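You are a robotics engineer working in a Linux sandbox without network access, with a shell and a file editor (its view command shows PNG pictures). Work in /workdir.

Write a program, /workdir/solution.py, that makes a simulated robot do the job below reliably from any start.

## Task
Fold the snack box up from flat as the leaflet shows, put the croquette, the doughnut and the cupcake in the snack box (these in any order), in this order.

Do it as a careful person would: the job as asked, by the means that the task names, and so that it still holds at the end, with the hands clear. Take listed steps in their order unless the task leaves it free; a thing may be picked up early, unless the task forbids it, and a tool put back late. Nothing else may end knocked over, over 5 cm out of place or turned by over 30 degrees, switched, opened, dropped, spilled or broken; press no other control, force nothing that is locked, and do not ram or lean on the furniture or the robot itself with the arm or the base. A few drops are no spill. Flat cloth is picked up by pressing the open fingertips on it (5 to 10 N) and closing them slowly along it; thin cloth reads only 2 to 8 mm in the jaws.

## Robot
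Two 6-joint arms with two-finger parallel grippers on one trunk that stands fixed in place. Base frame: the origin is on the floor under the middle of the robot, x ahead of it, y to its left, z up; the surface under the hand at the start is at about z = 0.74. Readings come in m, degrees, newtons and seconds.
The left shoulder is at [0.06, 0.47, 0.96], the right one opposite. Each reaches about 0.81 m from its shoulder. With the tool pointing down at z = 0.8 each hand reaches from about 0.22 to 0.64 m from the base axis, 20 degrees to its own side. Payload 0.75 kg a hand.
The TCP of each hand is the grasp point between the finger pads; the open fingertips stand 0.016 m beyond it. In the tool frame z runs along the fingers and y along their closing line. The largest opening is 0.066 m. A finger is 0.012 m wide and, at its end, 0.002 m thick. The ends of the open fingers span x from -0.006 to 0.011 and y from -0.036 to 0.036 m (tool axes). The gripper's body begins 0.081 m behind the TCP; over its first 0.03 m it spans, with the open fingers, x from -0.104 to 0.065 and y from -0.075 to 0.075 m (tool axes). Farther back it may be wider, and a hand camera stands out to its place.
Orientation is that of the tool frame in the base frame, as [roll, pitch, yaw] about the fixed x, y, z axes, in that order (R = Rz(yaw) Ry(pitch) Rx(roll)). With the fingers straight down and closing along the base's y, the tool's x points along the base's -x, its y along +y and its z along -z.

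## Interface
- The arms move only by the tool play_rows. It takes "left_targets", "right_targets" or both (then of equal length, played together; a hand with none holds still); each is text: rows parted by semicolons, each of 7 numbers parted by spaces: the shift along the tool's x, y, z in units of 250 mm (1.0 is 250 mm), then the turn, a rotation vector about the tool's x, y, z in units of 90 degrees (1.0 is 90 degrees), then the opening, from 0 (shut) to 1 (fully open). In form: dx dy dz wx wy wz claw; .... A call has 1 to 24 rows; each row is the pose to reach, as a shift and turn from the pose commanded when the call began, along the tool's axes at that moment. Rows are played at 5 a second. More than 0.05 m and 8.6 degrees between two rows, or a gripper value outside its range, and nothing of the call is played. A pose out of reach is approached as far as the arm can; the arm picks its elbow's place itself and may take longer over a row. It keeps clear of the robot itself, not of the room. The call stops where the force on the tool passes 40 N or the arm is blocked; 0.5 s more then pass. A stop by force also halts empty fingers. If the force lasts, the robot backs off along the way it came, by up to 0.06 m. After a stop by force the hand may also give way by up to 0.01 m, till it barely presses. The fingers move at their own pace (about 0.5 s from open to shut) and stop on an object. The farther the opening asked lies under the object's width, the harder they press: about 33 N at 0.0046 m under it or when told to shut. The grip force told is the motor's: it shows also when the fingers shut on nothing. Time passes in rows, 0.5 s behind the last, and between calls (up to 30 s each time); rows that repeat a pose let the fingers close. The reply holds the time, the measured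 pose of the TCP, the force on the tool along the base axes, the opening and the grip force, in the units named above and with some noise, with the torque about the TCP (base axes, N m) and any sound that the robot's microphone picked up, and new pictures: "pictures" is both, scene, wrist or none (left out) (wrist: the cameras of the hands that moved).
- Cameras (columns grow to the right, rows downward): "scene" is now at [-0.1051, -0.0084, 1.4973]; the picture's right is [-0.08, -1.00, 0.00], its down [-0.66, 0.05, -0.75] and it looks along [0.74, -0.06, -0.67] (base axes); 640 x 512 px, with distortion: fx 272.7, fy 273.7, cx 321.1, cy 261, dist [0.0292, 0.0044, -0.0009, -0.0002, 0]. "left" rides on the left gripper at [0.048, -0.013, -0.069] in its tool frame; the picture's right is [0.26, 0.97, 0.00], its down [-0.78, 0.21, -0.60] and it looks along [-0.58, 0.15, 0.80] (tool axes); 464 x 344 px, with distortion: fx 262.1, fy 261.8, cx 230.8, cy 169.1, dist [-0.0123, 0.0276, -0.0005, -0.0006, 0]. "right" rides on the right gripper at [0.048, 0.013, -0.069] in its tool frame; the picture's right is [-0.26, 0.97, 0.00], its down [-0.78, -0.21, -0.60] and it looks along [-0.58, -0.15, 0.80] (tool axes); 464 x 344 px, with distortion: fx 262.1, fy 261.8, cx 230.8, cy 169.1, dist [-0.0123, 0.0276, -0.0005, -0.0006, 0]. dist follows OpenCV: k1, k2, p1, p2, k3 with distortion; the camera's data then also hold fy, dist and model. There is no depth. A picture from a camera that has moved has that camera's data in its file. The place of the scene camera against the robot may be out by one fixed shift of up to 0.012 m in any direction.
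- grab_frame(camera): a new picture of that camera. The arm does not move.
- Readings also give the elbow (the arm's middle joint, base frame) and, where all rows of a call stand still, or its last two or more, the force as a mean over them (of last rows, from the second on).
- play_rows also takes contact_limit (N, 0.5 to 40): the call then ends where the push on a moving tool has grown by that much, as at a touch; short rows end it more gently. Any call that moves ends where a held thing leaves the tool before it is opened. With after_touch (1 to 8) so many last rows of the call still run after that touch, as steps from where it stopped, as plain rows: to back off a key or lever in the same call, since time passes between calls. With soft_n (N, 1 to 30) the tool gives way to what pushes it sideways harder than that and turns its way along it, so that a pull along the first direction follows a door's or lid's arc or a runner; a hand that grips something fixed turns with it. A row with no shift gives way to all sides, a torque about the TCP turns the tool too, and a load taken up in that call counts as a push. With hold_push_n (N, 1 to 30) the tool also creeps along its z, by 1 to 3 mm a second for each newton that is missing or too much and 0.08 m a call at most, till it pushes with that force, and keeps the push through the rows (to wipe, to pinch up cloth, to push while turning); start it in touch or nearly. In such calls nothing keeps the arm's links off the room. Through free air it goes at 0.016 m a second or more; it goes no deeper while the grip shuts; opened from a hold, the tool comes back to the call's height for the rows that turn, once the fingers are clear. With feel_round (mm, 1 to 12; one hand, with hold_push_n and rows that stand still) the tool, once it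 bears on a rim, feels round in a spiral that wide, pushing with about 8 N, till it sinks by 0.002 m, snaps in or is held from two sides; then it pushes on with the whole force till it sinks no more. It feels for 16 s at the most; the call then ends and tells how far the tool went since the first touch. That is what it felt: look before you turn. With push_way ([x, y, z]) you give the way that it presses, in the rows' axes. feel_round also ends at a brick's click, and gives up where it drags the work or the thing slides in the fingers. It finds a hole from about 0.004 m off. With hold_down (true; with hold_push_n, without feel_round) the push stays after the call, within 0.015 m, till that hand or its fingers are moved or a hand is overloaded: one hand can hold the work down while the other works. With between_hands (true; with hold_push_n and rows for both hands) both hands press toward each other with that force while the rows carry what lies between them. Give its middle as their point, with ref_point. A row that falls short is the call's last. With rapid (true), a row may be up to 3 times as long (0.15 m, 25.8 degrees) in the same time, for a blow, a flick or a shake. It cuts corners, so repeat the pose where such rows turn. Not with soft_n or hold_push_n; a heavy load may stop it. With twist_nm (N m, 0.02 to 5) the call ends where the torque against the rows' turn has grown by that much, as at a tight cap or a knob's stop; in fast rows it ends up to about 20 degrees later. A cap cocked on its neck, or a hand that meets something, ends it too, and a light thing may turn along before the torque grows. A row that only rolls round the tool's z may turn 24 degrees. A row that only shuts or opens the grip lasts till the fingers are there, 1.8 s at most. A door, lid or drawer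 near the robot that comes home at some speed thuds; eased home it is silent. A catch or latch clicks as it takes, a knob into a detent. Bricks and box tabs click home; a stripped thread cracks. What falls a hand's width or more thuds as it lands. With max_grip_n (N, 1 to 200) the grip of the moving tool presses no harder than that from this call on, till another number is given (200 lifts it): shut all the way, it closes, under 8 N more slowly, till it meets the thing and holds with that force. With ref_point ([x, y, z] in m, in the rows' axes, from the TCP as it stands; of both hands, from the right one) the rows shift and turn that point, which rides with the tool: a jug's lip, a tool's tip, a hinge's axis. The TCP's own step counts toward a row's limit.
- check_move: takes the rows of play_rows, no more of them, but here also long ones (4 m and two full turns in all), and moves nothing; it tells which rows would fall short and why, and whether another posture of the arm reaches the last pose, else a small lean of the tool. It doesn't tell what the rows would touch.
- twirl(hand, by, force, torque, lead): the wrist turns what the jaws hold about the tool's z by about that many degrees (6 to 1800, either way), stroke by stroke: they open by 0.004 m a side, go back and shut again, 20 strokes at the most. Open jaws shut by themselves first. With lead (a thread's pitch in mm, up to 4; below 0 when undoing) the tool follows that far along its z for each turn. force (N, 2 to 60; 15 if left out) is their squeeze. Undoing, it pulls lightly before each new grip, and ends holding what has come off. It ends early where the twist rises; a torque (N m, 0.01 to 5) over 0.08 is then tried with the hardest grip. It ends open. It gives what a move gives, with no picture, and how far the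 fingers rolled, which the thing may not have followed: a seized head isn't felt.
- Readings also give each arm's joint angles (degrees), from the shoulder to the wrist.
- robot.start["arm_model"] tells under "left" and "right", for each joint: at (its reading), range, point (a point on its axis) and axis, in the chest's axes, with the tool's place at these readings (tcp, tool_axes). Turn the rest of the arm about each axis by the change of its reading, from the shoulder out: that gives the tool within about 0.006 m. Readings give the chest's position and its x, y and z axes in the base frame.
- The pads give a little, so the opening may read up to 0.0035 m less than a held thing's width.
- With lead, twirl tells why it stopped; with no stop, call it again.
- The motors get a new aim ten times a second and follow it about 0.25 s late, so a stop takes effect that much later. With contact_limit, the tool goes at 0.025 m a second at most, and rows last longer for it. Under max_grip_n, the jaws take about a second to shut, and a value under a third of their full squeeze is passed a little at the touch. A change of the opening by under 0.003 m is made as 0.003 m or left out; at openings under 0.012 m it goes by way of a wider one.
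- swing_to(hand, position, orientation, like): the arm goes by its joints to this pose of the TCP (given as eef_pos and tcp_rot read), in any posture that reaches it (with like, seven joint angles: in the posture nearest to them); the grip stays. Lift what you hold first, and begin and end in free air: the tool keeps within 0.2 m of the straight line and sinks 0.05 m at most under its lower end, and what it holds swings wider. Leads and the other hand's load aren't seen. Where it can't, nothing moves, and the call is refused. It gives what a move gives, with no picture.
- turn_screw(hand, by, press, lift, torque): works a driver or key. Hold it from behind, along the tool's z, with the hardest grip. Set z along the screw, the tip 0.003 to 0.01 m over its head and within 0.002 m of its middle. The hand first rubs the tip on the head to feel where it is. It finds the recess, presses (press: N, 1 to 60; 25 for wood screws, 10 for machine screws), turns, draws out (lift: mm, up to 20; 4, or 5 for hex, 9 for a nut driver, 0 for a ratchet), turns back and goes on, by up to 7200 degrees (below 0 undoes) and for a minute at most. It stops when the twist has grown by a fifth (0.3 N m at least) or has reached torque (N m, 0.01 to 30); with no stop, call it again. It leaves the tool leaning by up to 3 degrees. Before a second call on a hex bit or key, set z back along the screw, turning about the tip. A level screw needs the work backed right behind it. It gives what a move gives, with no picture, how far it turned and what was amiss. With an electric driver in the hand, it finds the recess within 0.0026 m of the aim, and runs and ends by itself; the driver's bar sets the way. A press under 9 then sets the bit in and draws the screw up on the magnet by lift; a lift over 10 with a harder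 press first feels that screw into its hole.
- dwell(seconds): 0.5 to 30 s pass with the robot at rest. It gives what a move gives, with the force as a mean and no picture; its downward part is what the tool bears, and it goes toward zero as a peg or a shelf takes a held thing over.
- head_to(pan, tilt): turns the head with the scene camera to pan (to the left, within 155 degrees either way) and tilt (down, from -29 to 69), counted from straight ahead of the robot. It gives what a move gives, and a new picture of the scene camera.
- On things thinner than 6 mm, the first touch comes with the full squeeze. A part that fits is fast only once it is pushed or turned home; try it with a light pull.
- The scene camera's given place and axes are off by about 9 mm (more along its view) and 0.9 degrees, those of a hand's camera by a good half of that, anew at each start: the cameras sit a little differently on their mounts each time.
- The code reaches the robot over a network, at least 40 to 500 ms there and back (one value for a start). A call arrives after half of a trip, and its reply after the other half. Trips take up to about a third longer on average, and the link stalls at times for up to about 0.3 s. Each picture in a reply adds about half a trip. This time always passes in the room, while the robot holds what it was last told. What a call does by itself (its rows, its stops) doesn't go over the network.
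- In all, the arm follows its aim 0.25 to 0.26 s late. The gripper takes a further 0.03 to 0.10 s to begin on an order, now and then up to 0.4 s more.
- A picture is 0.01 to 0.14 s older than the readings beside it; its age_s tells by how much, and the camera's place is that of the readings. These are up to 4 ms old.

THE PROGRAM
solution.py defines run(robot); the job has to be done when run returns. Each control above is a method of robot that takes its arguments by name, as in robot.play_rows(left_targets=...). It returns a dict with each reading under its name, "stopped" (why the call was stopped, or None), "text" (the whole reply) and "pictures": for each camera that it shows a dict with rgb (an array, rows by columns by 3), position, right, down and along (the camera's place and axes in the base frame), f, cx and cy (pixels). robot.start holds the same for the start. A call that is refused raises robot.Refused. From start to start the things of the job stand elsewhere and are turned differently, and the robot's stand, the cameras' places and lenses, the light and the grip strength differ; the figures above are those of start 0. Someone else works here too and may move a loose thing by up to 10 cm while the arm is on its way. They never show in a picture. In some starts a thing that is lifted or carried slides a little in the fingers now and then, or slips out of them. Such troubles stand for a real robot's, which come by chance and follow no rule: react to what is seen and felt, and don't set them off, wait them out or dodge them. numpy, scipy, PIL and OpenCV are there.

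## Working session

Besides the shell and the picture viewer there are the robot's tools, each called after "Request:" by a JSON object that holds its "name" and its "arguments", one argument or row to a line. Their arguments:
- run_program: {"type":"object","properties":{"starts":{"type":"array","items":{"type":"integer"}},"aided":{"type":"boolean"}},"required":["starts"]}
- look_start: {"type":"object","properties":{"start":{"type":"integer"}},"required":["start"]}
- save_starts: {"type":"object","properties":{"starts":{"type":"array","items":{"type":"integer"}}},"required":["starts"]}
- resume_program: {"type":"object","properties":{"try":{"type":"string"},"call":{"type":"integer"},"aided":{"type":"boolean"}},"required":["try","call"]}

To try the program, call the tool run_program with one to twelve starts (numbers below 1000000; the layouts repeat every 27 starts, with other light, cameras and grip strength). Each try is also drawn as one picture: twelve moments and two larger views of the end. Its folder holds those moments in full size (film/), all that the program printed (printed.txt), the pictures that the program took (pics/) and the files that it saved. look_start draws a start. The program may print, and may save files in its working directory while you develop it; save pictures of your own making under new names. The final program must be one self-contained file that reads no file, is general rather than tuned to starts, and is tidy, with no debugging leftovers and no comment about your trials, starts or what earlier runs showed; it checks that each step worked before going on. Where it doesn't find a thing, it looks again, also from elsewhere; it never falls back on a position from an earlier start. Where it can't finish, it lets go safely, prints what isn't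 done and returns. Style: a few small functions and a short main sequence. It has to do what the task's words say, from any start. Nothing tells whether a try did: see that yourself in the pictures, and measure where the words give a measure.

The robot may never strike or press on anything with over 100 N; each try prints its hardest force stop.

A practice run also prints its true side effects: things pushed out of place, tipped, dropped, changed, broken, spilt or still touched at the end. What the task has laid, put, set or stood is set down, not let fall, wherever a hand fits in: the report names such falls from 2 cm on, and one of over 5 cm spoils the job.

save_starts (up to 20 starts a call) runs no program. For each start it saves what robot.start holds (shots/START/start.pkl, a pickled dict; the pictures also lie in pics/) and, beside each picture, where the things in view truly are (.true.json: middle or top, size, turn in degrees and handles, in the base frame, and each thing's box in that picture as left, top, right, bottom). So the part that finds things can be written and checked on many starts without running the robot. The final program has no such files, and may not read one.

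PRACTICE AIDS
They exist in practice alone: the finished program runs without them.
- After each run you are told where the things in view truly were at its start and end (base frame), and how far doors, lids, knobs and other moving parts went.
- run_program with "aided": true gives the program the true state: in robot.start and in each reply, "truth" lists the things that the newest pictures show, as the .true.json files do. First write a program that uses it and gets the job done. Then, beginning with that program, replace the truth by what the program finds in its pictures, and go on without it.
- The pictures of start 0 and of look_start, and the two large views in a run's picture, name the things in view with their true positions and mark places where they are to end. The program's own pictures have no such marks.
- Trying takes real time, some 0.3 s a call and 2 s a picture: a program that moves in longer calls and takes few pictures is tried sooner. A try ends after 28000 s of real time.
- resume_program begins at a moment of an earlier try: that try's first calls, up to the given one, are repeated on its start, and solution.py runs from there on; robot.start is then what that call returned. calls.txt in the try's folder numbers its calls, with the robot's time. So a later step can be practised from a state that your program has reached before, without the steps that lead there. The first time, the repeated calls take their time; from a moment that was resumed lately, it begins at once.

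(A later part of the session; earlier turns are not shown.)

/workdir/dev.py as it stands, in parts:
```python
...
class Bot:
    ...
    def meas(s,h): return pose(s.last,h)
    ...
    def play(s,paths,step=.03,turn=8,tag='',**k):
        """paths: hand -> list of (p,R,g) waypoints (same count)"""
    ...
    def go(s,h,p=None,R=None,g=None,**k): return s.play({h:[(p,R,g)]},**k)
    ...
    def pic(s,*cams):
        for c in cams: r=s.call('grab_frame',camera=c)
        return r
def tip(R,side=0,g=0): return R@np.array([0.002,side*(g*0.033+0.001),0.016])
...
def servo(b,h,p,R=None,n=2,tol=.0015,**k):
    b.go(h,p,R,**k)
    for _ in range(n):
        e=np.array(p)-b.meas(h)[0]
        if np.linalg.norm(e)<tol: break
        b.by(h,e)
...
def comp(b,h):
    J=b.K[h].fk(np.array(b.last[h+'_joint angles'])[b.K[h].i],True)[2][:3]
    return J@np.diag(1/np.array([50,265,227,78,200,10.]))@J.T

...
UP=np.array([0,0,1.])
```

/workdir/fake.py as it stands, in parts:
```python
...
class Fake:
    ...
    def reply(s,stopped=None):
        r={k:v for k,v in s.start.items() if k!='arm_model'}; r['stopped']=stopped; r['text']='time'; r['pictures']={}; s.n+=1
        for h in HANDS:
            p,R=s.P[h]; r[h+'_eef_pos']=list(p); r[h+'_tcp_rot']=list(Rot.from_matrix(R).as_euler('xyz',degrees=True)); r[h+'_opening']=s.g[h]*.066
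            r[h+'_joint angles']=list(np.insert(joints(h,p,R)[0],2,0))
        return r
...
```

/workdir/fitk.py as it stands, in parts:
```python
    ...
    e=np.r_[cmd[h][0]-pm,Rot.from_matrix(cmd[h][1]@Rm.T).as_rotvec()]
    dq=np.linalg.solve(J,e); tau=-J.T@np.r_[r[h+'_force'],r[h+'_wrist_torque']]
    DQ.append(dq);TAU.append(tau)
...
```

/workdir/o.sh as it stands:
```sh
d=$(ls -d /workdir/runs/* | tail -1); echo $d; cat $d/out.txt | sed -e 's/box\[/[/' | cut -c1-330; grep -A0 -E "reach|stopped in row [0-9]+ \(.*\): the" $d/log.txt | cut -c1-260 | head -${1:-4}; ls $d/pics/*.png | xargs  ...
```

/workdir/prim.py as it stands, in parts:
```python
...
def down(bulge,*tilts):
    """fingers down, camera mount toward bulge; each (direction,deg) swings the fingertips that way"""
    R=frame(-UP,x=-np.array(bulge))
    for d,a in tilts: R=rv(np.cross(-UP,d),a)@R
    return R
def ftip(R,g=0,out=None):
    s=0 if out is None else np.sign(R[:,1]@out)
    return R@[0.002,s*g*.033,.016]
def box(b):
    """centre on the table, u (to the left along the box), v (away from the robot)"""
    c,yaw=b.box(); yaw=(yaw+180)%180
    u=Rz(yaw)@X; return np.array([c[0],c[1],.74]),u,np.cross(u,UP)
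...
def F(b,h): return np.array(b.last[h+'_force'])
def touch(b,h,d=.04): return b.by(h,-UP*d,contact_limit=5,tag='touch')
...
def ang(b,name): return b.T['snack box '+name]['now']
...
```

Request:
{"name": "run_program", "arguments": {
  "starts": [6],
  "aided": true
}}

```text
start 6: the program ran to its end; ended at 41 s after 30 calls; force stops 0; side effects: none; picture: runs/027_start6/film.png
truly, at the start (base frame, m): snack box middle [0.392, 0.104, 0.741], turned -93.0 degrees; croquette middle [0.49, -0.304, 0.759], turned -103.0 degrees; snack box inside top [0.396, 0.104, 0.743], turned -93.0 degrees; doughnut middle [0.407, -0.285, 0.756], turned -103.0 degrees; cupcake middle [0.321, -0.265, 0.763], turned -103.0 degrees; cake tray middle [0.407, -0.285, 0.746], turned -103.0 degrees; snack box right front ear middle [0.295, -0.015, 0.741], turned to 0.0 degrees (shut 90.0, open 0.0); snack box front wall middle [0.301, 0.109, 0.741], turned to 0.0 degrees (shut 90.0, open 0.0); snack box right outer wall middle [0.384, -0.018, 0.741], turned to 0.0 degrees (shut 90.0, open 0.0); snack box right wall top middle [0.383, -0.046, 0.741], turned to 0.0 degrees (shut 90.0, open 0.0); snack box right inner wall middle [0.381, -0.073, 0.741], turned to 0.0 degrees (shut 90.0, open 0.0); snack box right back ear middle [0.473, -0.025, 0.741], turned to 0.0 degrees (shut 90.0, open 0.0); snack box left front ear middle [0.31, 0.233, 0.741], turned to 0.0 degrees (shut 90.0, open 0.0); snack box back wall middle [0.482, 0.098, 0.741], turned to 0.0 degrees (shut 90.0, open 0.0); snack box left outer wall middle [0.399, 0.226, 0.741], turned to 0.0 degrees (shut 90.0, open 0.0); snack box left wall top middle [0.401, 0.254, 0.741], turned to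 0.0 degrees (shut 90.0, open 0.0)
truly, at the end (base frame, m): snack box middle [0.412, 0.101, 0.741], turned -93.0 degrees; croquette middle [0.49, -0.304, 0.759], turned -103.0 degrees; doughnut middle [0.407, -0.285, 0.756], turned -103.0 degrees; cupcake middle [0.321, -0.265, 0.763], turned -103.0 degrees; snack box front wall middle [0.321, 0.107, 0.742], turned to 0.1 degrees (shut 90.0, open 0.0); snack box left front ear middle [0.33, 0.231, 0.742], turned to 0.0 degrees (shut 90.0, open 0.0); snack box right front ear middle [0.315, -0.017, 0.742], turned to 0.0 degrees (shut 90.0, open 0.0); snack box left outer wall middle [0.419, 0.224, 0.742], turned to 0.0 degrees (shut 90.0, open 0.0); snack box right outer wall middle [0.404, -0.021, 0.742], turned to 0.2 degrees (shut 90.0, open 0.0); snack box left wall top middle [0.421, 0.251, 0.742], turned to -0.0 degrees (shut 90.0, open 0.0); snack box right wall top middle [0.403, -0.048, 0.742], turned to -0.0 degrees (shut 90.0, open 0.0); snack box back wall middle [0.502, 0.096, 0.741], turned to 0.0 degrees (shut 90.0, open 0.0); snack box left inner wall middle [0.422, 0.278, 0.742], turned to -0.0 degrees (shut 90.0, open 0.0); snack box right inner wall middle [0.401, -0.075, 0.742], turned to -0.0 degrees (shut 90.0, open 0.0); snack box right back ear middle [0.493, -0.028, 0.742], turned to 0.0 degrees (shut 90.0, open 0.0); cake tray middle [0.407, -0.285, 0.746], turned -103.0 degrees
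truly, parts that move: snack box right front ear turns from 90 (shut) to 0 (open) degrees: 0 at the start, 0 to 0 on the way, 0 at the end; snack box front wall turns from 90 (shut) to 0 (open) degrees: 0 at the start, 0 to 0.1 on the way, 0.1 at the end; snack box right outer wall turns from 90 (shut) to 0 (open) degrees: 0 at the start, 0 to 0.2 on the way, 0.2 at the end; snack box right wall top turns from 90 (shut) to 0 (open) degrees: 0 at the start, 0 to 0 on the way, -0 at the end; snack box right inner wall turns from 90 (shut) to 0 (open) degrees: 0 at the start, 0 to 0 on the way, -0 at the end; snack box right back ear turns from 90 (shut) to 0 (open) degrees: 0 at the start, 0 to 0 on the way, 0 at the end; snack box left front ear turns from 90 (shut) to 0 (open) degrees: 0 at the start, 0 to 0 on the way, 0 at the end; snack box back wall turns from 90 (shut) to 0 (open) degrees: 0 at the start, 0 to 0 on the way, 0 at the end
```

```bash
cd /workdir && ./o.sh
```

```text
/workdir/runs/027_start6
touch t9.4 out(123.1,-0.2) in(58.5,10.5) Fn0 Fe1 Fz3 T0.06 o65.5 g0 box0 a0.0
slide t9.2 out(115.4,0.3) in(50.4,10.8) Fn-2 Fe3 Fz1 T-0.06 o65.9 g0 box18 a-0.0
servo t9.2 out(117.4,0.3) in(52.4,10.8) Fn-0 Fe1 Fz1 T0.04 o65.9 g0 box18 a-0.0
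servo t9.3 out(121.0,-0.6) in(56.0,10.1) Fn2 Fe-2 Fz3 T0.17 o65.9 g0 box18 a-0.0
9 t9.8 out(120.8,-0.5) in(55.9,10.7) Fn-5 Fe4 Fz22 T0.89 o65.9 g0 box18 a-0.0
7 t8.6 out(120.9,-0.7) in(55.7,9.2) Fn-4 Fe6 Fz20 T0.66 o65.9 g0 box18 a-0.0
5 t6.2 out(120.6,-0.7) in(55.1,6.4) Fn-4 Fe6 Fz20 T0.69 o65.9 g0 box18 a-0.0
4 t5.4 out(120.5,-0.8) in(54.9,5.4) Fn-3 Fe5 Fz20 T0.66 o65.9 g0 box18 a-0.0
3 t4.5 out(120.6,-1.1) in(54.9,4.1) Fn-4 Fe6 Fz20 T0.71 o65.9 g0 box18 a-0.0
2 t3.3 out(119.6,-1.1) in(54.6,2.7) Fn-6 Fe7 Fz18 T-0.62 o65.2 g0 box18 a0.0
1 t2.7 out(119.4,-0.6) in(54.3,2.5) Fn-6 Fe7 Fz20 T-0.65 o65.2 g0 box18 a0.0
0 t1.6 out(119.3,0.8) in(54.2,2.6) Fn-7 Fe8 Fz21 T-0.70 o65.2 g0 box18 a0.0
-1 t0.5 out(118.6,1.9) in(54.2,2.5) Fn-8 Fe9 Fz24 T-0.71 o64.4 g0 box18 a0.0
-2 t-0.4 out(118.4,2.9) in(54.0,2.5) Fn-7 Fe9 Fz24 T-0.75 o64.4 g0 box18 a0.0
-3 t-1.3 out(117.8,4.1) in(53.7,2.6) Fn-9 Fe10 Fz26 T-0.78 o64.1 g0 box18 a0.0
-4 t-2.3 out(117.6,5.1) in(53.6,2.5) Fn-9 Fe10 Fz27 T-0.81 o64.1 g0 box18 a0.0
-5 t-3.2 out(117.5,5.8) in(53.5,2.2) Fn-9 Fe10 Fz27 T-0.82 o64.1 g0 box18 a0.0
-6 t-4.1 out(117.0,6.7) in(53.5,2.2) Fn-10 Fe11 Fz28 T-0.81 o63.7 g0 box18 a0.0
-4 t-3.0 out(117.1,5.4) in(53.8,2.1) Fn-7 Fe7 Fz28 T-0.67 o63.4 g0 box19 a0.1
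-2 t-0.7 out(117.7,3.1) in(53.6,2.3) Fn-7 Fe6 Fz23 T-0.54 o64.1 g0 box19 a0.1
0 t1.1 out(118.2,1.4) in(53.8,2.6) Fn-5 Fe3 Fz21 T-0.52 o64.4 g0 box19 a0.1
2 t3.4 out(118.8,-1.1) in(53.7,2.7) Fn-2 Fe1 Fz19 T-0.12 o65.2 g0 box19 a0.1
4 t4.9 out(119.7,-0.9) in(54.1,4.8) Fn-2 Fe2 Fz18 T0.75 o65.9 g0 box20 a0.1
6 t7.1 out(120.0,-0.9) in(54.6,7.3) Fn-1 Fe-0 Fz19 T0.76 o65.9 g0 box20 a0.1
000_left.png 000_right.png 000_scene.png 002_scene.png 004_left.png 012_left.png 029_left.png 
```

```bash
cd /workdir && cat > solution.py <<'E'
import sys; sys.path.insert(0,'/workdir')
from prim import *
def lift1(b,h,s,out,N,H):
    c,u,v=box(b); o=s*v; n=-o; e=np.cross(UP,n); name='front wall' if s<0 else 'back wall'
    Rt=lambda t: down(u,(n,t))
    R=Rt(9)
    b.play({h:[(c+o*.127+UP*.09-ftip(R,1,o),R,1),(c+o*.127+UP*.02-ftip(R,1,o),R,1)]})
    touch(b,h)
    G=lambda: b.last[h+'_opening']/.066
    T=lambda: np.array(b.last[h+'_wrist_torque'])@e
    def rep(tag):
        p,R=b.meas(h); t=np.degrees(np.arcsin(R[:,2]@n)); c1=box(b)[0]
        a=p+ftip(R,G(),o); i=p+ftip(R,G(),n)
        print(tag,f"t{t:.1f} out({(a-c1)@o*1e3:.1f},{(a-c1)[2]*1e3:.1f}) in({(i-c1)@o*1e3:.1f},{(i-c1)[2]*1e3:.1f}) Fn{F(b,h)@n:.0f} Fe{F(b,h)@e:.0f} Fz{F(b,h)[2]:.0f} T{T():.2f} o{G()*66:.1f} g{b.last[h+'_grip_force']:.0f} box{(c1-c)@n*1e3:.0f} a{ang(b,name):.1f} e{48.4*np.sin(np.radians(ang(b,name))):.1f}",file=out,flush=True)
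    rep('touch')
    b.go(h,b.meas(h)[0]+n*.018+comp(b,h)@(-1*UP),step=.008); rep('slide')
    A=b.meas(h)[0]+ftip(b.meas(h)[1],1,o)+comp(b,h)@(-H*UP)
    t=9
    while t>-6:
        R=Rt(t); b.play({h:[(A-ftip(R,1,o),R,1)]*2},step=.008); rep(f'{t}')
        if T()<-.1 and t<9: break
        t-=1
    A=b.cmd[h][0]+ftip(R,1,n)
    b.play({h:[(None,None,0)]*3},max_grip_n=N); rep('squeeze')
    for t in [t-1,t-2,-3,-6,-10,-15,-20,-25,-30]:
        R=Rt(t); b.play({h:[(A-ftip(R,G(),n),R,0)]*2},turn=2); rep(f'{t}')
        if G()<.6: break
    b.pic(h)
    b.play({h:[(b.meas(h)[0],None,1),(b.meas(h)[0]+UP*.05+o*.01,None,1)]},step=.01); rep('off')
def run(robot):
    b=Bot(robot); b.both=False; out=open('out.txt','w'); h='left'
    b.play({'left':[([.3,.3,.95],down(Y),1)],'right':[([.33,-.25,.95],down(-Y),0)]})
    b.pic('scene')
    lift1(b,h,-1,out,14,16)
    lift1(b,h,1,out,14,20)
E
python3 fake.py 6
```

```text
call 25 left [ 39  61  26   5 100 126] spare5
fake ok
```

Request:
{"name": "run_program", "arguments": {
  "starts": [6],
  "aided": true
}}

```text
start 6: the program crashed; ended at 42 s after 23 calls; force stops 0; side effects: none; picture: runs/028_start6/film.png
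truly, at the start (base frame, m): snack box middle [0.392, 0.104, 0.741], turned -93.0 degrees; croquette middle [0.49, -0.304, 0.759], turned -103.0 degrees; snack box inside top [0.396, 0.104, 0.743], turned -93.0 degrees; doughnut middle [0.407, -0.285, 0.756], turned -103.0 degrees; cupcake middle [0.321, -0.265, 0.763], turned -103.0 degrees; cake tray middle [0.407, -0.285, 0.746], turned -103.0 degrees; snack box right front ear middle [0.295, -0.015, 0.741], turned to 0.0 degrees (shut 90.0, open 0.0); snack box front wall middle [0.301, 0.109, 0.741], turned to 0.0 degrees (shut 90.0, open 0.0); snack box right outer wall middle [0.384, -0.018, 0.741], turned to 0.0 degrees (shut 90.0, open 0.0); snack box right wall top middle [0.383, -0.046, 0.741], turned to 0.0 degrees (shut 90.0, open 0.0); snack box right inner wall middle [0.381, -0.073, 0.741], turned to 0.0 degrees (shut 90.0, open 0.0); snack box right back ear middle [0.473, -0.025, 0.741], turned to 0.0 degrees (shut 90.0, open 0.0); snack box left front ear middle [0.31, 0.233, 0.741], turned to 0.0 degrees (shut 90.0, open 0.0); snack box back wall middle [0.482, 0.098, 0.741], turned to 0.0 degrees (shut 90.0, open 0.0); snack box left outer wall middle [0.399, 0.226, 0.741], turned to 0.0 degrees (shut 90.0, open 0.0); snack box left wall top middle [0.401, 0.254, 0.741], turned to 0.0 degrees (shut 90.0, open 0.0)
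truly, at the end (base frame, m): snack box middle [0.404, 0.098, 0.741], turned -93.0 degrees; croquette middle [0.49, -0.304, 0.759], turned -103.0 degrees; snack box inside top [0.408, 0.098, 0.743], turned -93.0 degrees; doughnut middle [0.407, -0.285, 0.756], turned -103.0 degrees; cupcake middle [0.321, -0.265, 0.763], turned -103.0 degrees; snack box back wall middle [0.495, 0.092, 0.741], turned to -0.0 degrees (shut 90.0, open 0.0); snack box left back ear middle [0.501, 0.216, 0.742], turned to 0.1 degrees (shut 90.0, open 0.0); snack box right back ear middle [0.486, -0.032, 0.742], turned to 0.3 degrees (shut 90.0, open 0.0); snack box left outer wall middle [0.412, 0.22, 0.742], turned to 0.1 degrees (shut 90.0, open 0.0); snack box right outer wall middle [0.397, -0.024, 0.742], turned to 0.1 degrees (shut 90.0, open 0.0); snack box left wall top middle [0.413, 0.247, 0.742], turned to -0.0 degrees (shut 90.0, open 0.0); snack box right wall top middle [0.395, -0.052, 0.742], turned to 0.0 degrees (shut 90.0, open 0.0); snack box front wall middle [0.314, 0.103, 0.742], turned to 0.3 degrees (shut 90.0, open 0.0); cake tray middle [0.407, -0.285, 0.746], turned -103.0 degrees; snack box left inner wall middle [0.415, 0.274, 0.742], turned to -0.0 degrees (shut 90.0, open 0.0); snack box right inner wall middle [0.394, -0.079, 0.742], turned to 0.0 degrees (shut 90.0, open 0.0)
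truly, parts that move: snack box right front ear turns from 90 (shut) to 0 (open) degrees: 0 at the start, 0 to 0 on the way, 0 at the end; snack box front wall turns from 90 (shut) to 0 (open) degrees: 0 at the start, 0 to 10 on the way, 0.3 at the end; snack box right outer wall turns from 90 (shut) to 0 (open) degrees: 0 at the start, 0 to 0.1 on the way, 0.1 at the end; snack box right wall top turns from 90 (shut) to 0 (open) degrees: 0 at the start, 0 to 0 on the way, 0 at the end; snack box right inner wall turns from 90 (shut) to 0 (open) degrees: 0 at the start, 0 to 0 on the way, 0 at the end; snack box right back ear turns from 90 (shut) to 0 (open) degrees: 0 at the start, 0 to 0.3 on the way, 0.3 at the end; snack box left front ear turns from 90 (shut) to 0 (open) degrees: 0 at the start, 0 to 0.2 on the way, 0.2 at the end; snack box back wall turns from 90 (shut) to 0 (open) degrees: 0 at the start, 0 to 0 on the way, -0 at the end
out of reach
```

```bash
cd /workdir && ./o.sh
```

```text
/workdir/runs/028_start6
touch t9.2 out(123.8,-0.3) in(59.1,10.2) Fn1 Fe1 Fz2 T0.04 o65.5 g0 box0 a0.0 e0.0
slide t9.1 out(114.8,0.1) in(49.7,10.5) Fn-2 Fe2 Fz1 T0.01 o65.9 g0 box8 a-0.0 e-0.0
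9 t9.9 out(114.8,-0.1) in(49.9,11.2) Fn-3 Fe2 Fz20 T0.84 o65.9 g0 box9 a-0.0 e-0.0
8 t9.5 out(114.9,-0.2) in(50.3,10.6) Fn-2 Fe3 Fz18 T0.56 o65.5 g0 box9 a-0.0 e-0.0
7 t8.5 out(114.8,-0.3) in(50.1,9.4) Fn-2 Fe4 Fz18 T0.57 o65.5 g0 box9 a-0.0 e-0.0
6 t7.4 out(115.0,-0.4) in(49.7,8.1) Fn-3 Fe4 Fz18 T0.59 o65.9 g0 box9 a-0.0 e-0.0
5 t6.4 out(114.9,-0.8) in(49.4,6.6) Fn-2 Fe3 Fz18 T0.58 o65.9 g0 box9 a-0.0 e-0.0
4 t5.4 out(114.6,-0.6) in(49.0,5.6) Fn-2 Fe3 Fz18 T0.60 o65.9 g0 box9 a-0.0 e-0.0
3 t4.4 out(114.7,-0.8) in(49.0,4.3) Fn-2 Fe3 Fz18 T0.56 o65.9 g0 box9 a-0.0 e-0.0
2 t3.5 out(114.6,-1.0) in(48.8,3.0) Fn-2 Fe3 Fz16 T0.33 o65.9 g0 box9 a0.0 e0.0
1 t2.8 out(114.2,-0.4) in(48.8,2.8) Fn-5 Fe5 Fz18 T-0.65 o65.5 g0 box9 a0.1 e0.1
squeeze t2.5 out(114.0,-0.0) in(48.9,2.8) Fn-4 Fe4 Fz18 T-0.65 o65.2 g11 box9 a0.5 e0.4
0 t1.8 out(114.0,0.7) in(48.9,2.7) Fn-5 Fe6 Fz19 T-0.68 o65.2 g12 box9 a1.5 e1.3
-1 t0.8 out(114.0,1.7) in(48.8,2.7) Fn-4 Fe4 Fz17 T-0.69 o65.2 g12 box9 a2.9 e2.4
-3 t-1.1 out(113.4,4.0) in(48.6,2.8) Fn-3 Fe4 Fz18 T-0.71 o64.8 g11 box9 a5.6 e4.7
-6 t-4.4 out(112.9,7.1) in(48.7,2.2) Fn-4 Fe5 Fz19 T-0.78 o64.4 g12 box9 a10.0 e8.4
-10 t-7.9 out(80.2,6.3) in(49.8,2.1) Fn3 Fe-0 Fz10 T-0.27 o30.6 g1 box0 a0.1 e0.1
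off t-10.2 out(115.3,53.2) in(50.4,41.5) Fn2 Fe-2 Fz-2 T-0.04 o65.9 g0 box12 a0.3 e0.3
      ['left hand out of reach, approached as far as the arm can: row 7 (row 7: joint 2 at its end (1 is at the shoulder); short by 0.007 m and 0.0 degrees)']
000_left.png 000_right.png 000_scene.png 002_scene.png 026_left.png 
```

```bash
cd /workdir && python3 - <<'E'
import json
for n in range(27):
    T={}
    for c in ['scene','left','right']:
        for t in json.load(open(f'shots/{n}/pics/000_{c}.true.json'))['things']: T[t['name']]=t
    b=T['snack box']; t=T['cake tray']; l=T.get('snack box leaflet')
    print(n,b['centre'][:2],(b['yaw']+180)%180-90,'tray',t['centre'][:2],(t['yaw']+180)%180-90,'leaf',l and (l['centre'][:2],l.get('yaw'),l.get('size')))
E
```

```text
0 [0.482, 0.097] -46.0 tray [0.498, -0.286] 17.0 leaf None
1 [0.386, 0.157] 21.0 tray [0.388, -0.167] 4.0 leaf NoneTraceback (most recent call last):
  File "<stdin>", line 6, in <module>
KeyError: 'cake tray'
```

```bash
cd /workdir && python3 - <<'E'
import json
for n in range(27):
    T={}
    for c in ['scene','left','right']:
        for t in json.load(open(f'shots/{n}/pics/000_{c}.true.json'))['things']: T[t['name']]=t
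    b=T.get('snack box'); t=T.get('cake tray'); l=T.get('snack box leaflet')
    print(n,b and (b['centre'][:2],(b['yaw']+180)%180-90),'tray',t and (t['centre'][:2],(t['yaw']+180)%180-90),l and (l['centre'][:2],l.get('yaw'),l.get('size')))
E
```

```text
0 ([0.482, 0.097], -46.0) tray ([0.498, -0.286], 17.0) None
1 ([0.386, 0.157], 21.0) tray ([0.388, -0.167], 4.0) None
2 ([0.42, 0.098], 8.0) tray None None
3 ([0.355, 0.102], -21.0) tray ([0.4, -0.419], 47.0) None
4 ([0.435, 0.036], 43.0) tray ([0.419, -0.397], 8.0) None
5 ([0.481, 0.195], -4.0) tray ([0.499, -0.202], 57.0) None
6 ([0.392, 0.104], -3.0) tray ([0.407, -0.285], -13.0) None
7 ([0.327, 0.101], -41.0) tray ([0.448, -0.281], -31.0) None
8 ([0.378, 0.18], -19.0) tray None None
9 ([0.413, 0.252], -18.0) tray None None
10 ([0.435, 0.247], 10.0) tray ([0.398, -0.145], 24.0) None
11 ([0.377, 0.148], 34.0) tray ([0.464, -0.283], 27.0) None
12 ([0.386, 0.219], 36.0) tray ([0.53, -0.209], -47.0) None
13 ([0.371, 0.14], -8.0) tray ([0.348, -0.304], 66.0) None
14 ([0.412, 0.004], -41.0) tray ([0.443, -0.325], 9.0) None
15 ([0.344, 0.155], -52.0) tray ([0.467, -0.243], -21.0) None
16 ([0.371, 0.198], -6.0) tray ([0.46, -0.247], -12.0) None
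17 ([0.484, 0.116], 3.0) tray ([0.452, -0.208], -6.0) None
18 ([0.419, 0.167], -6.0) tray ([0.506, -0.227], 83.0) None
19 ([0.494, 0.197], 10.0) tray ([0.501, -0.258], -57.0) None
20 ([0.471, 0.186], 14.0) tray ([0.533, -0.287], -80.0) None
21 ([0.321, 0.117], 11.0) tray ([0.346, -0.305], 56.0) None
22 ([0.453, 0.175], 7.0) tray ([0.479, -0.31], 54.0) None
23 ([0.42, 0.091], 40.0) tray None None
24 ([0.353, 0.184], -50.0) tray ([0.364, -0.282], 70.0) None
25 ([0.375, 0.037], -18.0) tray ([0.357, -0.365], -74.0) None
26 ([0.445, 0.152], -10.0) tray None None
```

```bash
cd /workdir && python3 - <<'E'
s=open('solution.py').read()
s=s.replace("def lift1(b,h,s,out,N,H):","def lift1(b,h,s,out,N,H,P):")
s=s.replace("    A=b.cmd[h][0]+ftip(R,1,n)\n","    A=b.cmd[h][0]+ftip(R,1,n)+comp(b,h)@(P*n)\n")
s=s.replace("[t-1,t-2,-3,-6,-10,-15,-20,-25,-30]","[-2,-4,-6,-8,-10,-13,-16,-20,-25,-30]")
s=s.replace("b.play({h:[(A-ftip(R,1,o),R,1)]*2},step=.008); rep(f'{t}')\n        if T()<-.1 and t<9: break","b.play({h:[(A-ftip(R,1,o),R,1)]*2},step=.008)\n        if T()<-.1 and t<9: rep(f'{t}'); break")
s=s.replace("    lift1(b,h,-1,out,14,16)\n    lift1(b,h,1,out,14,20)","    lift1(b,h,-1,out,22,24,3)\n    lift1(b,h,1,out,33,28,3)")
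open('solution.py','w').write(s)
E
python3 fake.py 16
```

```text
fake ok
```

Request:
{"name": "run_program", "arguments": {
  "starts": [16],
  "aided": true
}}

```text
start 16: the program ran to its end; ended at 73 s after 49 calls; force stops 1, the hardest at 40 N; side effects: none; picture: runs/029_start16/film.png
truly, at the start (base frame, m): snack box middle [0.371, 0.198, 0.741], turned 84.0 degrees; croquette middle [0.377, -0.23, 0.759], turned 78.0 degrees; snack box inside top [0.367, 0.199, 0.743], turned 84.0 degrees; doughnut middle [0.46, -0.247, 0.756], turned 78.0 degrees; cupcake middle [0.546, -0.265, 0.763], turned 78.0 degrees; snack box left outer wall middle [0.357, 0.077, 0.741], turned to 0.0 degrees (shut 90.0, open 0.0); snack box back wall middle [0.281, 0.209, 0.741], turned to 0.0 degrees (shut 90.0, open 0.0); snack box left back ear middle [0.268, 0.085, 0.741], turned to 0.0 degrees (shut 90.0, open 0.0); snack box left wall top middle [0.354, 0.05, 0.741], turned to 0.0 degrees (shut 90.0, open 0.0); snack box left inner wall middle [0.351, 0.023, 0.741], turned to 0.0 degrees (shut 90.0, open 0.0); snack box front wall middle [0.461, 0.188, 0.741], turned to 0.0 degrees (shut 90.0, open 0.0); snack box left front ear middle [0.446, 0.065, 0.741], turned to 0.0 degrees (shut 90.0, open 0.0); snack box right outer wall middle [0.385, 0.32, 0.741], turned to 0.0 degrees (shut 90.0, open 0.0); snack box right back ear middle [0.296, 0.332, 0.741], turned to 0.0 degrees (shut 90.0, open 0.0); cake tray middle [0.46, -0.247, 0.746], turned 78.0 degrees; snack box right wall top middle [0.388, 0.347, 0.741], turned to 0.0 degrees (shut 90.0, open 0.0)
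truly, at the end (base frame, m): snack box middle [0.368, 0.198, 0.741], turned 82.0 degrees; croquette middle [0.377, -0.23, 0.759], turned 78.0 degrees; snack box inside top [0.365, 0.199, 0.743], turned 82.0 degrees; doughnut middle [0.46, -0.247, 0.756], turned 78.0 degrees; cupcake middle [0.546, -0.265, 0.763], turned 78.0 degrees; snack box front wall middle [0.458, 0.186, 0.744], turned to 7.0 degrees (shut 90.0, open 0.0); snack box right front ear middle [0.473, 0.309, 0.745], turned to 0.9 degrees (shut 90.0, open 0.0); snack box left front ear middle [0.44, 0.063, 0.745], turned to 1.0 degrees (shut 90.0, open 0.0); snack box right outer wall middle [0.385, 0.32, 0.742], turned to 0.8 degrees (shut 90.0, open 0.0); snack box left outer wall middle [0.352, 0.077, 0.742], turned to 0.8 degrees (shut 90.0, open 0.0); snack box right wall top middle [0.389, 0.347, 0.742], turned to -0.1 degrees (shut 90.0, open 0.0); snack box left wall top middle [0.348, 0.05, 0.742], turned to -0.0 degrees (shut 90.0, open 0.0); snack box back wall middle [0.279, 0.21, 0.746], turned to 10.7 degrees (shut 90.0, open 0.0); snack box right inner wall middle [0.392, 0.373, 0.743], turned to -0.1 degrees (shut 90.0, open 0.0); snack box left inner wall middle [0.345, 0.023, 0.743], turned to -0.0 degrees (shut 90.0, open 0.0); snack box leaflet middle [0.679, 0.123, 0.873], turned -81.0 degrees
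truly, parts that move: snack box left outer wall turns from 90 (shut) to 0 (open) degrees: 0 at the start, 0 to 0.9 on the way, 0.8 at the end; snack box back wall turns from 90 (shut) to 0 (open) degrees: 0 at the start, 0 to 32 on the way, 10.7 at the end; snack box left back ear turns from 90 (shut) to 0 (open) degrees: 0 at the start, 0 to 0 on the way, 0 at the end; snack box left wall top turns from 90 (shut) to 0 (open) degrees: 0 at the start, 0 to 0 on the way, -0 at the end; snack box left inner wall turns from 90 (shut) to 0 (open) degrees: 0 at the start, 0 to 0 on the way, -0 at the end; snack box front wall turns from 90 (shut) to 0 (open) degrees: 0 at the start, 0 to 28.2 on the way, 7 at the end; snack box left front ear turns from 90 (shut) to 0 (open) degrees: 0 at the start, 0 to 1 on the way, 1 at the end; snack box right outer wall turns from 90 (shut) to 0 (open) degrees: 0 at the start, 0 to 1.3 on the way, 0.8 at the end
```

```bash
cd /workdir && ./o.sh
```

```text
/workdir/runs/029_start16
touch t9.5 out(122.4,0.8) in(57.5,11.7) Fn1 Fe-1 Fz4 T0.12 o65.8 g0 box0 a0.0 e0.0
slide t9.3 out(113.4,1.7) in(48.3,12.4) Fn-2 Fe1 Fz0 T-0.05 o66.0 g0 box8 a0.0 e0.0
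-2 t0.7 out(113.8,1.6) in(48.0,2.4) Fn-6 Fe4 Fz29 T-1.01 o65.8 g0 box9 a0.0 e0.0
squeeze t0.5 out(113.1,1.9) in(48.1,2.5) Fn-6 Fe4 Fz29 T-0.98 o65.0 g18 box9 a0.0 e0.0
-2 t0.0 out(113.1,2.5) in(48.1,2.5) Fn-10 Fe4 Fz29 T-0.93 o65.0 g17 box9 a0.0 e0.0
-4 t-2.0 out(112.6,4.9) in(48.0,2.7) Fn-10 Fe4 Fz30 T-0.97 o64.7 g19 box9 a0.0 e0.0
-6 t-3.8 out(112.5,6.9) in(48.1,2.6) Fn-8 Fe4 Fz29 T-1.01 o64.5 g19 box9 a-0.0 e-0.0
-8 t-6.1 out(112.3,9.8) in(48.5,3.0) Fn-9 Fe4 Fz29 T-0.98 o64.2 g19 box9 a-0.0 e-0.0
-10 t-8.1 out(111.9,12.3) in(48.3,3.2) Fn-9 Fe2 Fz28 T-1.02 o64.2 g17 box9 a-0.0 e-0.0
-13 t-11.0 out(110.9,15.5) in(48.4,3.4) Fn-8 Fe1 Fz26 T-0.91 o63.7 g19 box9 a-0.0 e-0.0
-16 t-13.9 out(111.1,19.2) in(49.5,3.9) Fn-8 Fe2 Fz28 T-0.90 o63.4 g18 box10 a-0.0 e-0.0
-20 t-18.7 out(109.4,22.7) in(55.7,4.5) Fn-9 Fe-0 Fz25 T-0.63 o56.7 g14 box10 a-0.0 e-0.0
-25 t-24.9 out(108.5,24.8) in(66.0,5.1) Fn-14 Fe2 Fz30 T-0.54 o46.8 g15 box10 a-0.0 e-0.0
-30 t-30.2 out(106.6,28.5) in(68.1,6.1) Fn-14 Fe2 Fz33 T-0.55 o44.5 g19 box15 a-0.0 e-0.0
off t-31.0 out(119.4,38.2) in(66.0,6.1) Fn-0 Fe1 Fz-1 T-0.07 o62.4 g0 box18 a-0.0 e-0.0
touch t8.4 out(127.5,0.9) in(62.7,10.5) Fn1 Fe-1 Fz2 T0.09 o65.5 g0 box-2 a10.7 e9.0
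slide t7.7 out(118.9,0.8) in(53.7,9.6) Fn-7 Fe3 Fz2 T0.15 o65.8 g1 box-2 a10.7 e9.0
6 t2.7 out(121.6,0.8) in(55.7,3.9) Fn1 Fe-2 Fz31 T-1.22 o66.0 g2 box-2 a10.7 e9.0
squeeze t2.4 out(114.7,2.1) in(73.9,3.9) Fn4 Fe-2 Fz28 T-0.79 o40.8 g33 box3 a10.7 e9.0
-2 t-8.1 out(113.5,10.0) in(73.3,4.3) Fn-9 Fe-0 Fz26 T-0.71 o40.6 g33 box3 a10.7 e9.0
-4 t-9.7 out(113.2,11.1) in(73.5,4.3) Fn-9 Fe-0 Fz27 T-0.85 o40.3 g33 box3 a10.7 e9.0
-6 t-11.9 out(112.9,13.1) in(73.5,4.8) Fn-8 Fe-1 Fz26 T-0.78 o40.3 g33 box3 a10.7 e9.0
-8 t-13.6 out(112.5,14.1) in(73.4,4.6) Fn-8 Fe-2 Fz27 T-0.88 o40.3 g33 box3 a10.7 e9.0
-10 t-15.4 out(112.0,15.4) in(73.2,4.7) Fn-7 Fe-2 Fz26 T-0.80 o40.3 g33 box3 a10.7 e9.0
-13 t-18.4 out(111.3,17.6) in(73.1,4.9) Fn-5 Fe-2 Fz28 T-0.82 o40.3 g33 box3 a10.7 e9.0
-16 t-21.5 out(110.5,19.7) in(73.3,5.1) Fn-5 Fe-3 Fz28 T-0.78 o40.0 g33 box3 a10.7 e9.0
-20 t-25.2 out(109.5,22.5) in(73.3,5.5) Fn-5 Fe-4 Fz28 T-0.71 o40.0 g33 box3 a10.7 e9.0
-25 t-28.5 out(74.2,2.4) in(74.2,2.4) Fn-0 Fe-4 Fz18 T0.12 o0.0 g20 box-0 a10.7 e9.0
off t-24.8 out(131.4,56.5) in(71.7,28.9) Fn0 Fe0 Fz-3 T0.04 o65.8 g0 box21 a10.7 e9.0
#30  l:[304 196 776] e[0 0 0] F[ 0  2 -1] o62 | box[0.389, 0.195, 0.741] y84 t0 B11 stopped in row 4 (left hand): the force on the tool passed its limit at 40 N (the readings are from after the stop); the commanded pose is now the measured one
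000_left.png 000_right.png 000_scene.png 002_scene.png 035_left.png 059_left.png 
```

```bash
cd /workdir
cat >> prim.py <<'E'

def hinge(b,c,d):
    """truth angle of the panel whose pivot lies nearest to c+d"""
    best=min((t for t in b.last.get('truth',[]) if 'pivot' in t),key=lambda t:np.linalg.norm(np.array(t['pivot'])-c-d),default=None)
    return best['now'] if best and np.linalg.norm(np.array(best['pivot'])-c-d)<.04 else np.nan
def opening(b,h): return b.last[h+'_opening']/.066
def torque(b,h): return np.array(b.last[h+'_wrist_torque'])
E
cat > solution.py <<'E'
import sys; sys.path.insert(0,'/workdir')
from prim import *
def wall(b,h,s,out,G,H,P):
    c,u,v=box(b); o=s*v; n=-o; e=np.cross(UP,n)
    Rt=lambda t: down(u,(n,t))
    R=Rt(10); g=lambda: opening(b,h)
    b.play({h:[(c+o*.122+UP*.10-ftip(R,1,o),R,1),(c+o*.122+UP*.015-ftip(R,1,o),R,1)]})
    servo(b,h,c+o*.122+UP*.015-ftip(R,1,o))
    touch(b,h)
    def rep(tag):
        p,R=b.meas(h); t=np.degrees(np.arcsin(R[:,2]@n)); c1=box(b)[0]
        a=p+ftip(R,g(),o); i=p+ftip(R,g(),n)
        print(tag,f"t{t:.1f} out({(a-c1)@o*1e3:.1f},{(a-c1)[2]*1e3:.1f}) in({(i-c1)@o*1e3:.1f},{(i-c1)[2]*1e3:.1f}) Fn{F(b,h)@n:.0f} Fe{F(b,h)@e:.0f} Fz{F(b,h)[2]:.0f} o{g()*66:.1f} g{b.last[h+'_grip_force']:.0f} box{(c1-c)@n*1e3:.0f} a{hinge(b,c1,o*.066):.1f}",file=out,flush=True)
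    rep('touch')
    A=b.meas(h)[0]+ftip(b.meas(h)[1],1,o)+comp(b,h)@(-H*UP)
    t=10
    while t>-8:
        R=Rt(t); b.play({h:[(A-ftip(R,1,o),R,1)]*2},step=.008)
        if torque(b,h)@e<-.1 and t<10: break
        t-=.7
    rep(f'level{t:.1f}')
    A=b.cmd[h][0]+ftip(R,1,n); t0=t
    for k in range(5):
        b.play({h:[(None,None,0)]*3},max_grip_n=G if k==0 else 12); rep('squeeze')
        for dt in [0,8,15,22,30]:
            if g()<.15: break
            R=Rt(t0-dt); b.play({h:[(A+comp(b,h)@(P*n)-ftip(R,g(),n),R,0)]*2},turn=2,step=.008); rep(f' {dt}')
        if g()<.15: break
        b.play({h:[(A-ftip(R,1,n),R,1)]*2},step=.004)
        R=Rt(t0-1); b.play({h:[(A-ftip(R,1,n),R,1)]*2},turn=4); rep('back')
    p,R=b.meas(h); I=p+ftip(R,g(),n)
    A=I+comp(b,h)@(-8*UP)
    for t in [-5,-15,-22]:
        R=Rt(t); b.play({h:[(A-ftip(R,g(),n),R,0)]*2},turn=3,step=.008,max_grip_n=200); rep(f'over{t}')
    R=Rt(0); b.play({h:[(I+UP*.002-ftip(R,0),R,0),(None,None,.5),(I+UP*.09,None,.5)]},turn=4,step=.015); rep('off')
def run(robot):
    b=Bot(robot); b.both=False; out=open('out.txt','w'); h='left'
    b.play({'left':[([.3,.3,.95],down(Y),1)],'right':[([.33,-.25,.95],down(-Y),0)]})
    b.pic('scene')
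    wall(b,h,-1,out,19,20,5)
    wall(b,h,1,out,19,22,7)
    b.go(h,[.25,.35,.95]); b.pic('scene')
E
python3 fake.py 16
```

```text
fake ok
```

Request:
{"name": "run_program", "arguments": {
  "starts": [16],
  "aided": true
}}

```text
start 16: the program ran to its end; ended at 152 s after 86 calls; force stops 2, the hardest at 43 N; side effects: none; picture: runs/030_start16/film.png
truly, at the start (base frame, m): snack box middle [0.371, 0.198, 0.741], turned 84.0 degrees; croquette middle [0.377, -0.23, 0.759], turned 78.0 degrees; snack box inside top [0.367, 0.199, 0.743], turned 84.0 degrees; doughnut middle [0.46, -0.247, 0.756], turned 78.0 degrees; cupcake middle [0.546, -0.265, 0.763], turned 78.0 degrees; snack box left outer wall middle [0.357, 0.077, 0.741], turned to 0.0 degrees (shut 90.0, open 0.0); snack box back wall middle [0.281, 0.209, 0.741], turned to 0.0 degrees (shut 90.0, open 0.0); snack box left back ear middle [0.268, 0.085, 0.741], turned to 0.0 degrees (shut 90.0, open 0.0); snack box left wall top middle [0.354, 0.05, 0.741], turned to 0.0 degrees (shut 90.0, open 0.0); snack box left inner wall middle [0.351, 0.023, 0.741], turned to 0.0 degrees (shut 90.0, open 0.0); snack box front wall middle [0.461, 0.188, 0.741], turned to 0.0 degrees (shut 90.0, open 0.0); snack box left front ear middle [0.446, 0.065, 0.741], turned to 0.0 degrees (shut 90.0, open 0.0); snack box right outer wall middle [0.385, 0.32, 0.741], turned to 0.0 degrees (shut 90.0, open 0.0); snack box right back ear middle [0.296, 0.332, 0.741], turned to 0.0 degrees (shut 90.0, open 0.0); cake tray middle [0.46, -0.247, 0.746], turned 78.0 degrees; snack box right wall top middle [0.388, 0.347, 0.741], turned to 0.0 degrees (shut 90.0, open 0.0)
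truly, at the end (base frame, m): snack box middle [0.392, 0.188, 0.741], turned 79.0 degrees; croquette middle [0.377, -0.23, 0.759], turned 78.0 degrees; snack box inside top [0.388, 0.189, 0.743], turned 79.0 degrees; doughnut middle [0.46, -0.247, 0.756], turned 78.0 degrees; cupcake middle [0.546, -0.265, 0.763], turned 78.0 degrees; snack box right back ear middle [0.336, 0.325, 0.76], turned to 0.1 degrees (shut 90.0, open 0.0); snack box back wall middle [0.312, 0.203, 0.761], turned to 52.5 degrees (shut 90.0, open 0.0); cake tray middle [0.46, -0.247, 0.746], turned 78.0 degrees; snack box right outer wall middle [0.415, 0.309, 0.742], turned to 0.7 degrees (shut 90.0, open 0.0); snack box right wall top middle [0.42, 0.336, 0.742], turned to -0.1 degrees (shut 90.0, open 0.0); snack box right inner wall middle [0.425, 0.362, 0.742], turned to -0.1 degrees (shut 90.0, open 0.0); snack box left back ear middle [0.29, 0.081, 0.76], turned to 0.4 degrees (shut 90.0, open 0.0); snack box left inner wall middle [0.359, 0.015, 0.742], turned to -0.0 degrees (shut 90.0, open 0.0); snack box right front ear middle [0.503, 0.294, 0.742], turned to 0.4 degrees (shut 90.0, open 0.0); snack box left wall top middle [0.364, 0.041, 0.742], turned to -0.0 degrees (shut 90.0, open 0.0); snack box front wall middle [0.481, 0.172, 0.742], turned to 0.3 degrees (shut 90.0, open 0.0)
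truly, parts that move: snack box left outer wall turns from 90 (shut) to 0 (open) degrees: 0 at the start, 0 to 0.7 on the way, 0.6 at the end; snack box back wall turns from 90 (shut) to 0 (open) degrees: 0 at the start, 0 to 104.2 on the way, 52.5 at the end; snack box left back ear turns from 90 (shut) to 0 (open) degrees: 0 at the start, 0 to 0.5 on the way, 0.4 at the end; snack box left wall top turns from 90 (shut) to 0 (open) degrees: 0 at the start, 0 to 0 on the way, -0 at the end; snack box left inner wall turns from 90 (shut) to 0 (open) degrees: 0 at the start, 0 to 0 on the way, -0 at the end; snack box front wall turns from 90 (shut) to 0 (open) degrees: 0 at the start, 0 to 11.3 on the way, 0.3 at the end; snack box left front ear turns from 90 (shut) to 0 (open) degrees: 0 at the start, 0 to 0.4 on the way, 0.4 at the end; snack box right outer wall turns from 90 (shut) to 0 (open) degrees: 0 at the start, 0 to 0.7 on the way, 0.7 at the end
```

```bash
cd /workdir && ./o.sh
```

```text
/workdir/runs/030_start16
touch t10.6 out(121.8,0.7) in(57.1,12.8) Fn0 Fe1 Fz5 o65.8 g0 box0 a0.0
level-0.5 t1.3 out(122.2,0.9) in(56.4,2.4) Fn-4 Fe4 Fz23 o65.8 g0 box0 a0.0
squeeze t1.5 out(113.1,1.1) in(56.8,2.5) Fn-2 Fe0 Fz21 o56.4 g18 box-2 a0.2
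 0 t0.8 out(113.5,1.9) in(60.5,2.6) Fn-8 Fe1 Fz21 o53.0 g19 box2 a2.2
 8 t-7.4 out(112.8,10.2) in(60.7,3.4) Fn-9 Fe0 Fz22 o52.5 g18 box2 a11.5
 15 t-15.0 out(111.8,16.8) in(63.3,3.8) Fn-9 Fe0 Fz22 o50.2 g17 box3 a19.6
 22 t-22.4 out(109.9,22.1) in(67.8,4.8) Fn-11 Fe-1 Fz24 o45.5 g18 box3 a25.6
 30 t-30.8 out(105.5,28.7) in(67.1,5.9) Fn-12 Fe1 Fz27 o44.7 g18 box3 a34.1
back t-0.8 out(130.2,3.1) in(66.2,2.2) Fn-12 Fe5 Fz35 o64.0 g0 box4 a12.0
squeeze t0.6 out(112.2,2.1) in(66.2,2.6) Fn-2 Fe3 Fz21 o46.0 g10 box4 a12.0
 0 t0.3 out(112.0,2.0) in(66.2,2.3) Fn-12 Fe5 Fz25 o45.8 g10 box6 a12.3
 8 t-8.0 out(111.6,9.7) in(66.6,3.3) Fn-10 Fe1 Fz22 o45.5 g10 box7 a20.6
 15 t-14.9 out(110.3,15.7) in(66.6,4.1) Fn-10 Fe0 Fz24 o45.2 g10 box7 a27.7
 22 t-21.9 out(109.1,21.6) in(67.3,4.8) Fn-9 Fe-1 Fz23 o45.0 g10 box8 a34.7
 30 t-29.8 out(105.7,27.8) in(66.9,5.6) Fn-7 Fe-2 Fz23 o44.7 g10 box8 a42.9
back t-0.4 out(130.7,2.6) in(66.5,2.1) Fn-6 Fe2 Fz26 o64.2 g0 box8 a17.3
squeeze t1.0 out(109.9,2.0) in(66.2,2.8) Fn2 Fe1 Fz16 o43.7 g10 box5 a17.2
 0 t0.1 out(110.5,2.4) in(66.8,2.5) Fn-10 Fe3 Fz22 o43.7 g10 box7 a18.1
 8 t-7.5 out(110.3,9.0) in(67.3,3.4) Fn-9 Fe1 Fz23 o43.4 g9 box8 a25.8
 15 t-14.8 out(108.7,15.0) in(67.0,4.0) Fn-8 Fe-0 Fz22 o43.2 g9 box8 a33.2
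 22 t-21.7 out(106.6,20.6) in(66.7,4.8) Fn-8 Fe-1 Fz22 o42.9 g10 box8 a40.3
 30 t-30.0 out(103.5,27.0) in(66.6,5.7) Fn-6 Fe-3 Fz22 o42.6 g10 box8 a49.0
back t-0.1 out(130.4,2.5) in(65.7,2.4) Fn-4 Fe2 Fz25 o64.7 g0 box8 a21.6
squeeze t1.1 out(108.7,1.8) in(66.3,2.6) Fn1 Fe1 Fz16 o42.4 g10 box5 a21.6
 0 t0.4 out(109.0,2.2) in(66.9,2.5) Fn-10 Fe1 Fz22 o42.1 g10 box8 a22.0
 8 t-7.4 out(108.7,8.6) in(67.1,3.2) Fn-9 Fe0 Fz23 o41.9 g9 box9 a30.0
 15 t-14.9 out(107.0,14.6) in(66.8,3.9) Fn-9 Fe-0 Fz22 o41.6 g10 box9 a37.8
 22 t-21.7 out(105.1,20.0) in(66.7,4.8) Fn-8 Fe-1 Fz23 o41.3 g10 box9 a45.0
 30 t-29.8 out(101.8,26.1) in(66.2,5.7) Fn-6 Fe-3 Fz22 o41.1 g10 box9 a53.4
back t-0.2 out(130.0,2.8) in(65.5,2.5) Fn-6 Fe1 Fz25 o64.5 g0 box9 a25.2
squeeze t1.1 out(107.9,2.0) in(66.9,2.8) Fn4 Fe-0 Fz15 o41.1 g10 box6 a24.8
 0 t0.1 out(107.2,2.5) in(66.5,2.6) Fn-11 Fe1 Fz20 o40.8 g10 box7 a25.6
 8 t-7.7 out(107.2,8.7) in(66.8,3.3) Fn-9 Fe-0 Fz20 o40.8 g9 box8 a33.7
 15 t-14.7 out(105.7,14.2) in(66.7,4.0) Fn-8 Fe-1 Fz21 o40.3 g10 box8 a41.0
 22 t-21.8 out(103.5,19.6) in(66.4,4.8) Fn-8 Fe-2 Fz22 o40.0 g10 box8 a48.5
 30 t-29.9 out(101.4,25.6) in(66.9,5.8) Fn-6 Fe-4 Fz22 o39.8 g10 box9 a57.0
back t-0.1 out(130.5,2.7) in(65.8,2.6) Fn-5 Fe1 Fz26 o64.7 g0 box9 a27.8
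over-5 t-3.4 out(100.1,14.6) in(77.0,13.2) Fn-5 Fe8 Fz24 o23.1 g33 box4 a45.9
over-15 t-4.2 out(69.1,25.3) in(66.5,25.1) Fn4 Fe1 Fz16 o2.6 g32 box-4 a88.0
over-22 t-15.2 out(61.9,25.2) in(60.1,24.7) Fn-1 Fe0 Fz5 o1.8 g33 box-4 a104.2
off t-0.0 out(98.9,69.6) in(65.9,69.6) Fn1 Fe-0 Fz-2 o33.0 g0 box22 a52.9
touch t9.2 out(122.7,0.7) in(57.8,11.3) Fn1 Fe-0 Fz2 o65.8 g0 box0 a0.0
level6.5 t3.5 out(122.9,0.1) in(58.0,4.1) Fn0 Fe-1 Fz22 o65.0 g0 box0 a0.0
squeeze t3.7 out(114.4,0.4) in(59.1,4.0) Fn2 Fe-3 Fz23 o55.4 g19 box-1 a0.1
 0 t1.8 out(114.2,2.1) in(58.9,3.8) Fn-7 Fe-2 Fz24 o55.4 g19 box-1 a2.4
 8 t-6.6 out(113.0,9.2) in(64.2,3.5) Fn-9 Fe-3 Fz21 o49.1 g16 box-1 a11.3
 15 t-12.1 out(72.8,3.6) in(69.3,2.8) Fn3 Fe-1 Fz17 o3.6 g0 box-0 a0.2
over-5 t-7.4 out(68.7,3.1) in(68.7,3.1) Fn1 Fe-0 Fz4 o0.0 g26 box-2 a0.3
over-15 t-16.8 out(69.4,2.6) in(69.4,2.6) Fn1 Fe-0 Fz9 o0.0 g26 box-2 a0.3
over-22 t-24.0 out(69.3,2.5) in(69.3,2.5) Fn-0 Fe-1 Fz10 o0.0 g26 box-2 a0.3
off t0.1 out(81.2,64.9) in(48.2,65.0) Fn-0 Fe0 Fz-2 o33.0 g0 box-1 a0.3
#64  l:[301 200 781] e[0 0 0] F[ 4  1 16] o3 | box[0.367, 0.195, 0.741] y80 t0 B88 ro1 stopped in row 3 (left hand): the force on the tool passed its limit at 40 N (the readings are from after the stop); the commanded pose is now the measured one
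#65  l:[310 197 780] e[0 0 0] F[0 0 5] o2 | box[0.367, 0.195, 0.741] y80 t0 B104 ro1 stopped in row 6 (left hand): the force on the tool passed its limit at 43 N (the readings are from after the stop); the commanded pose is now the measured one
000_left.png 000_right.png 000_scene.png 002_scene.png 109_scene.png 
```

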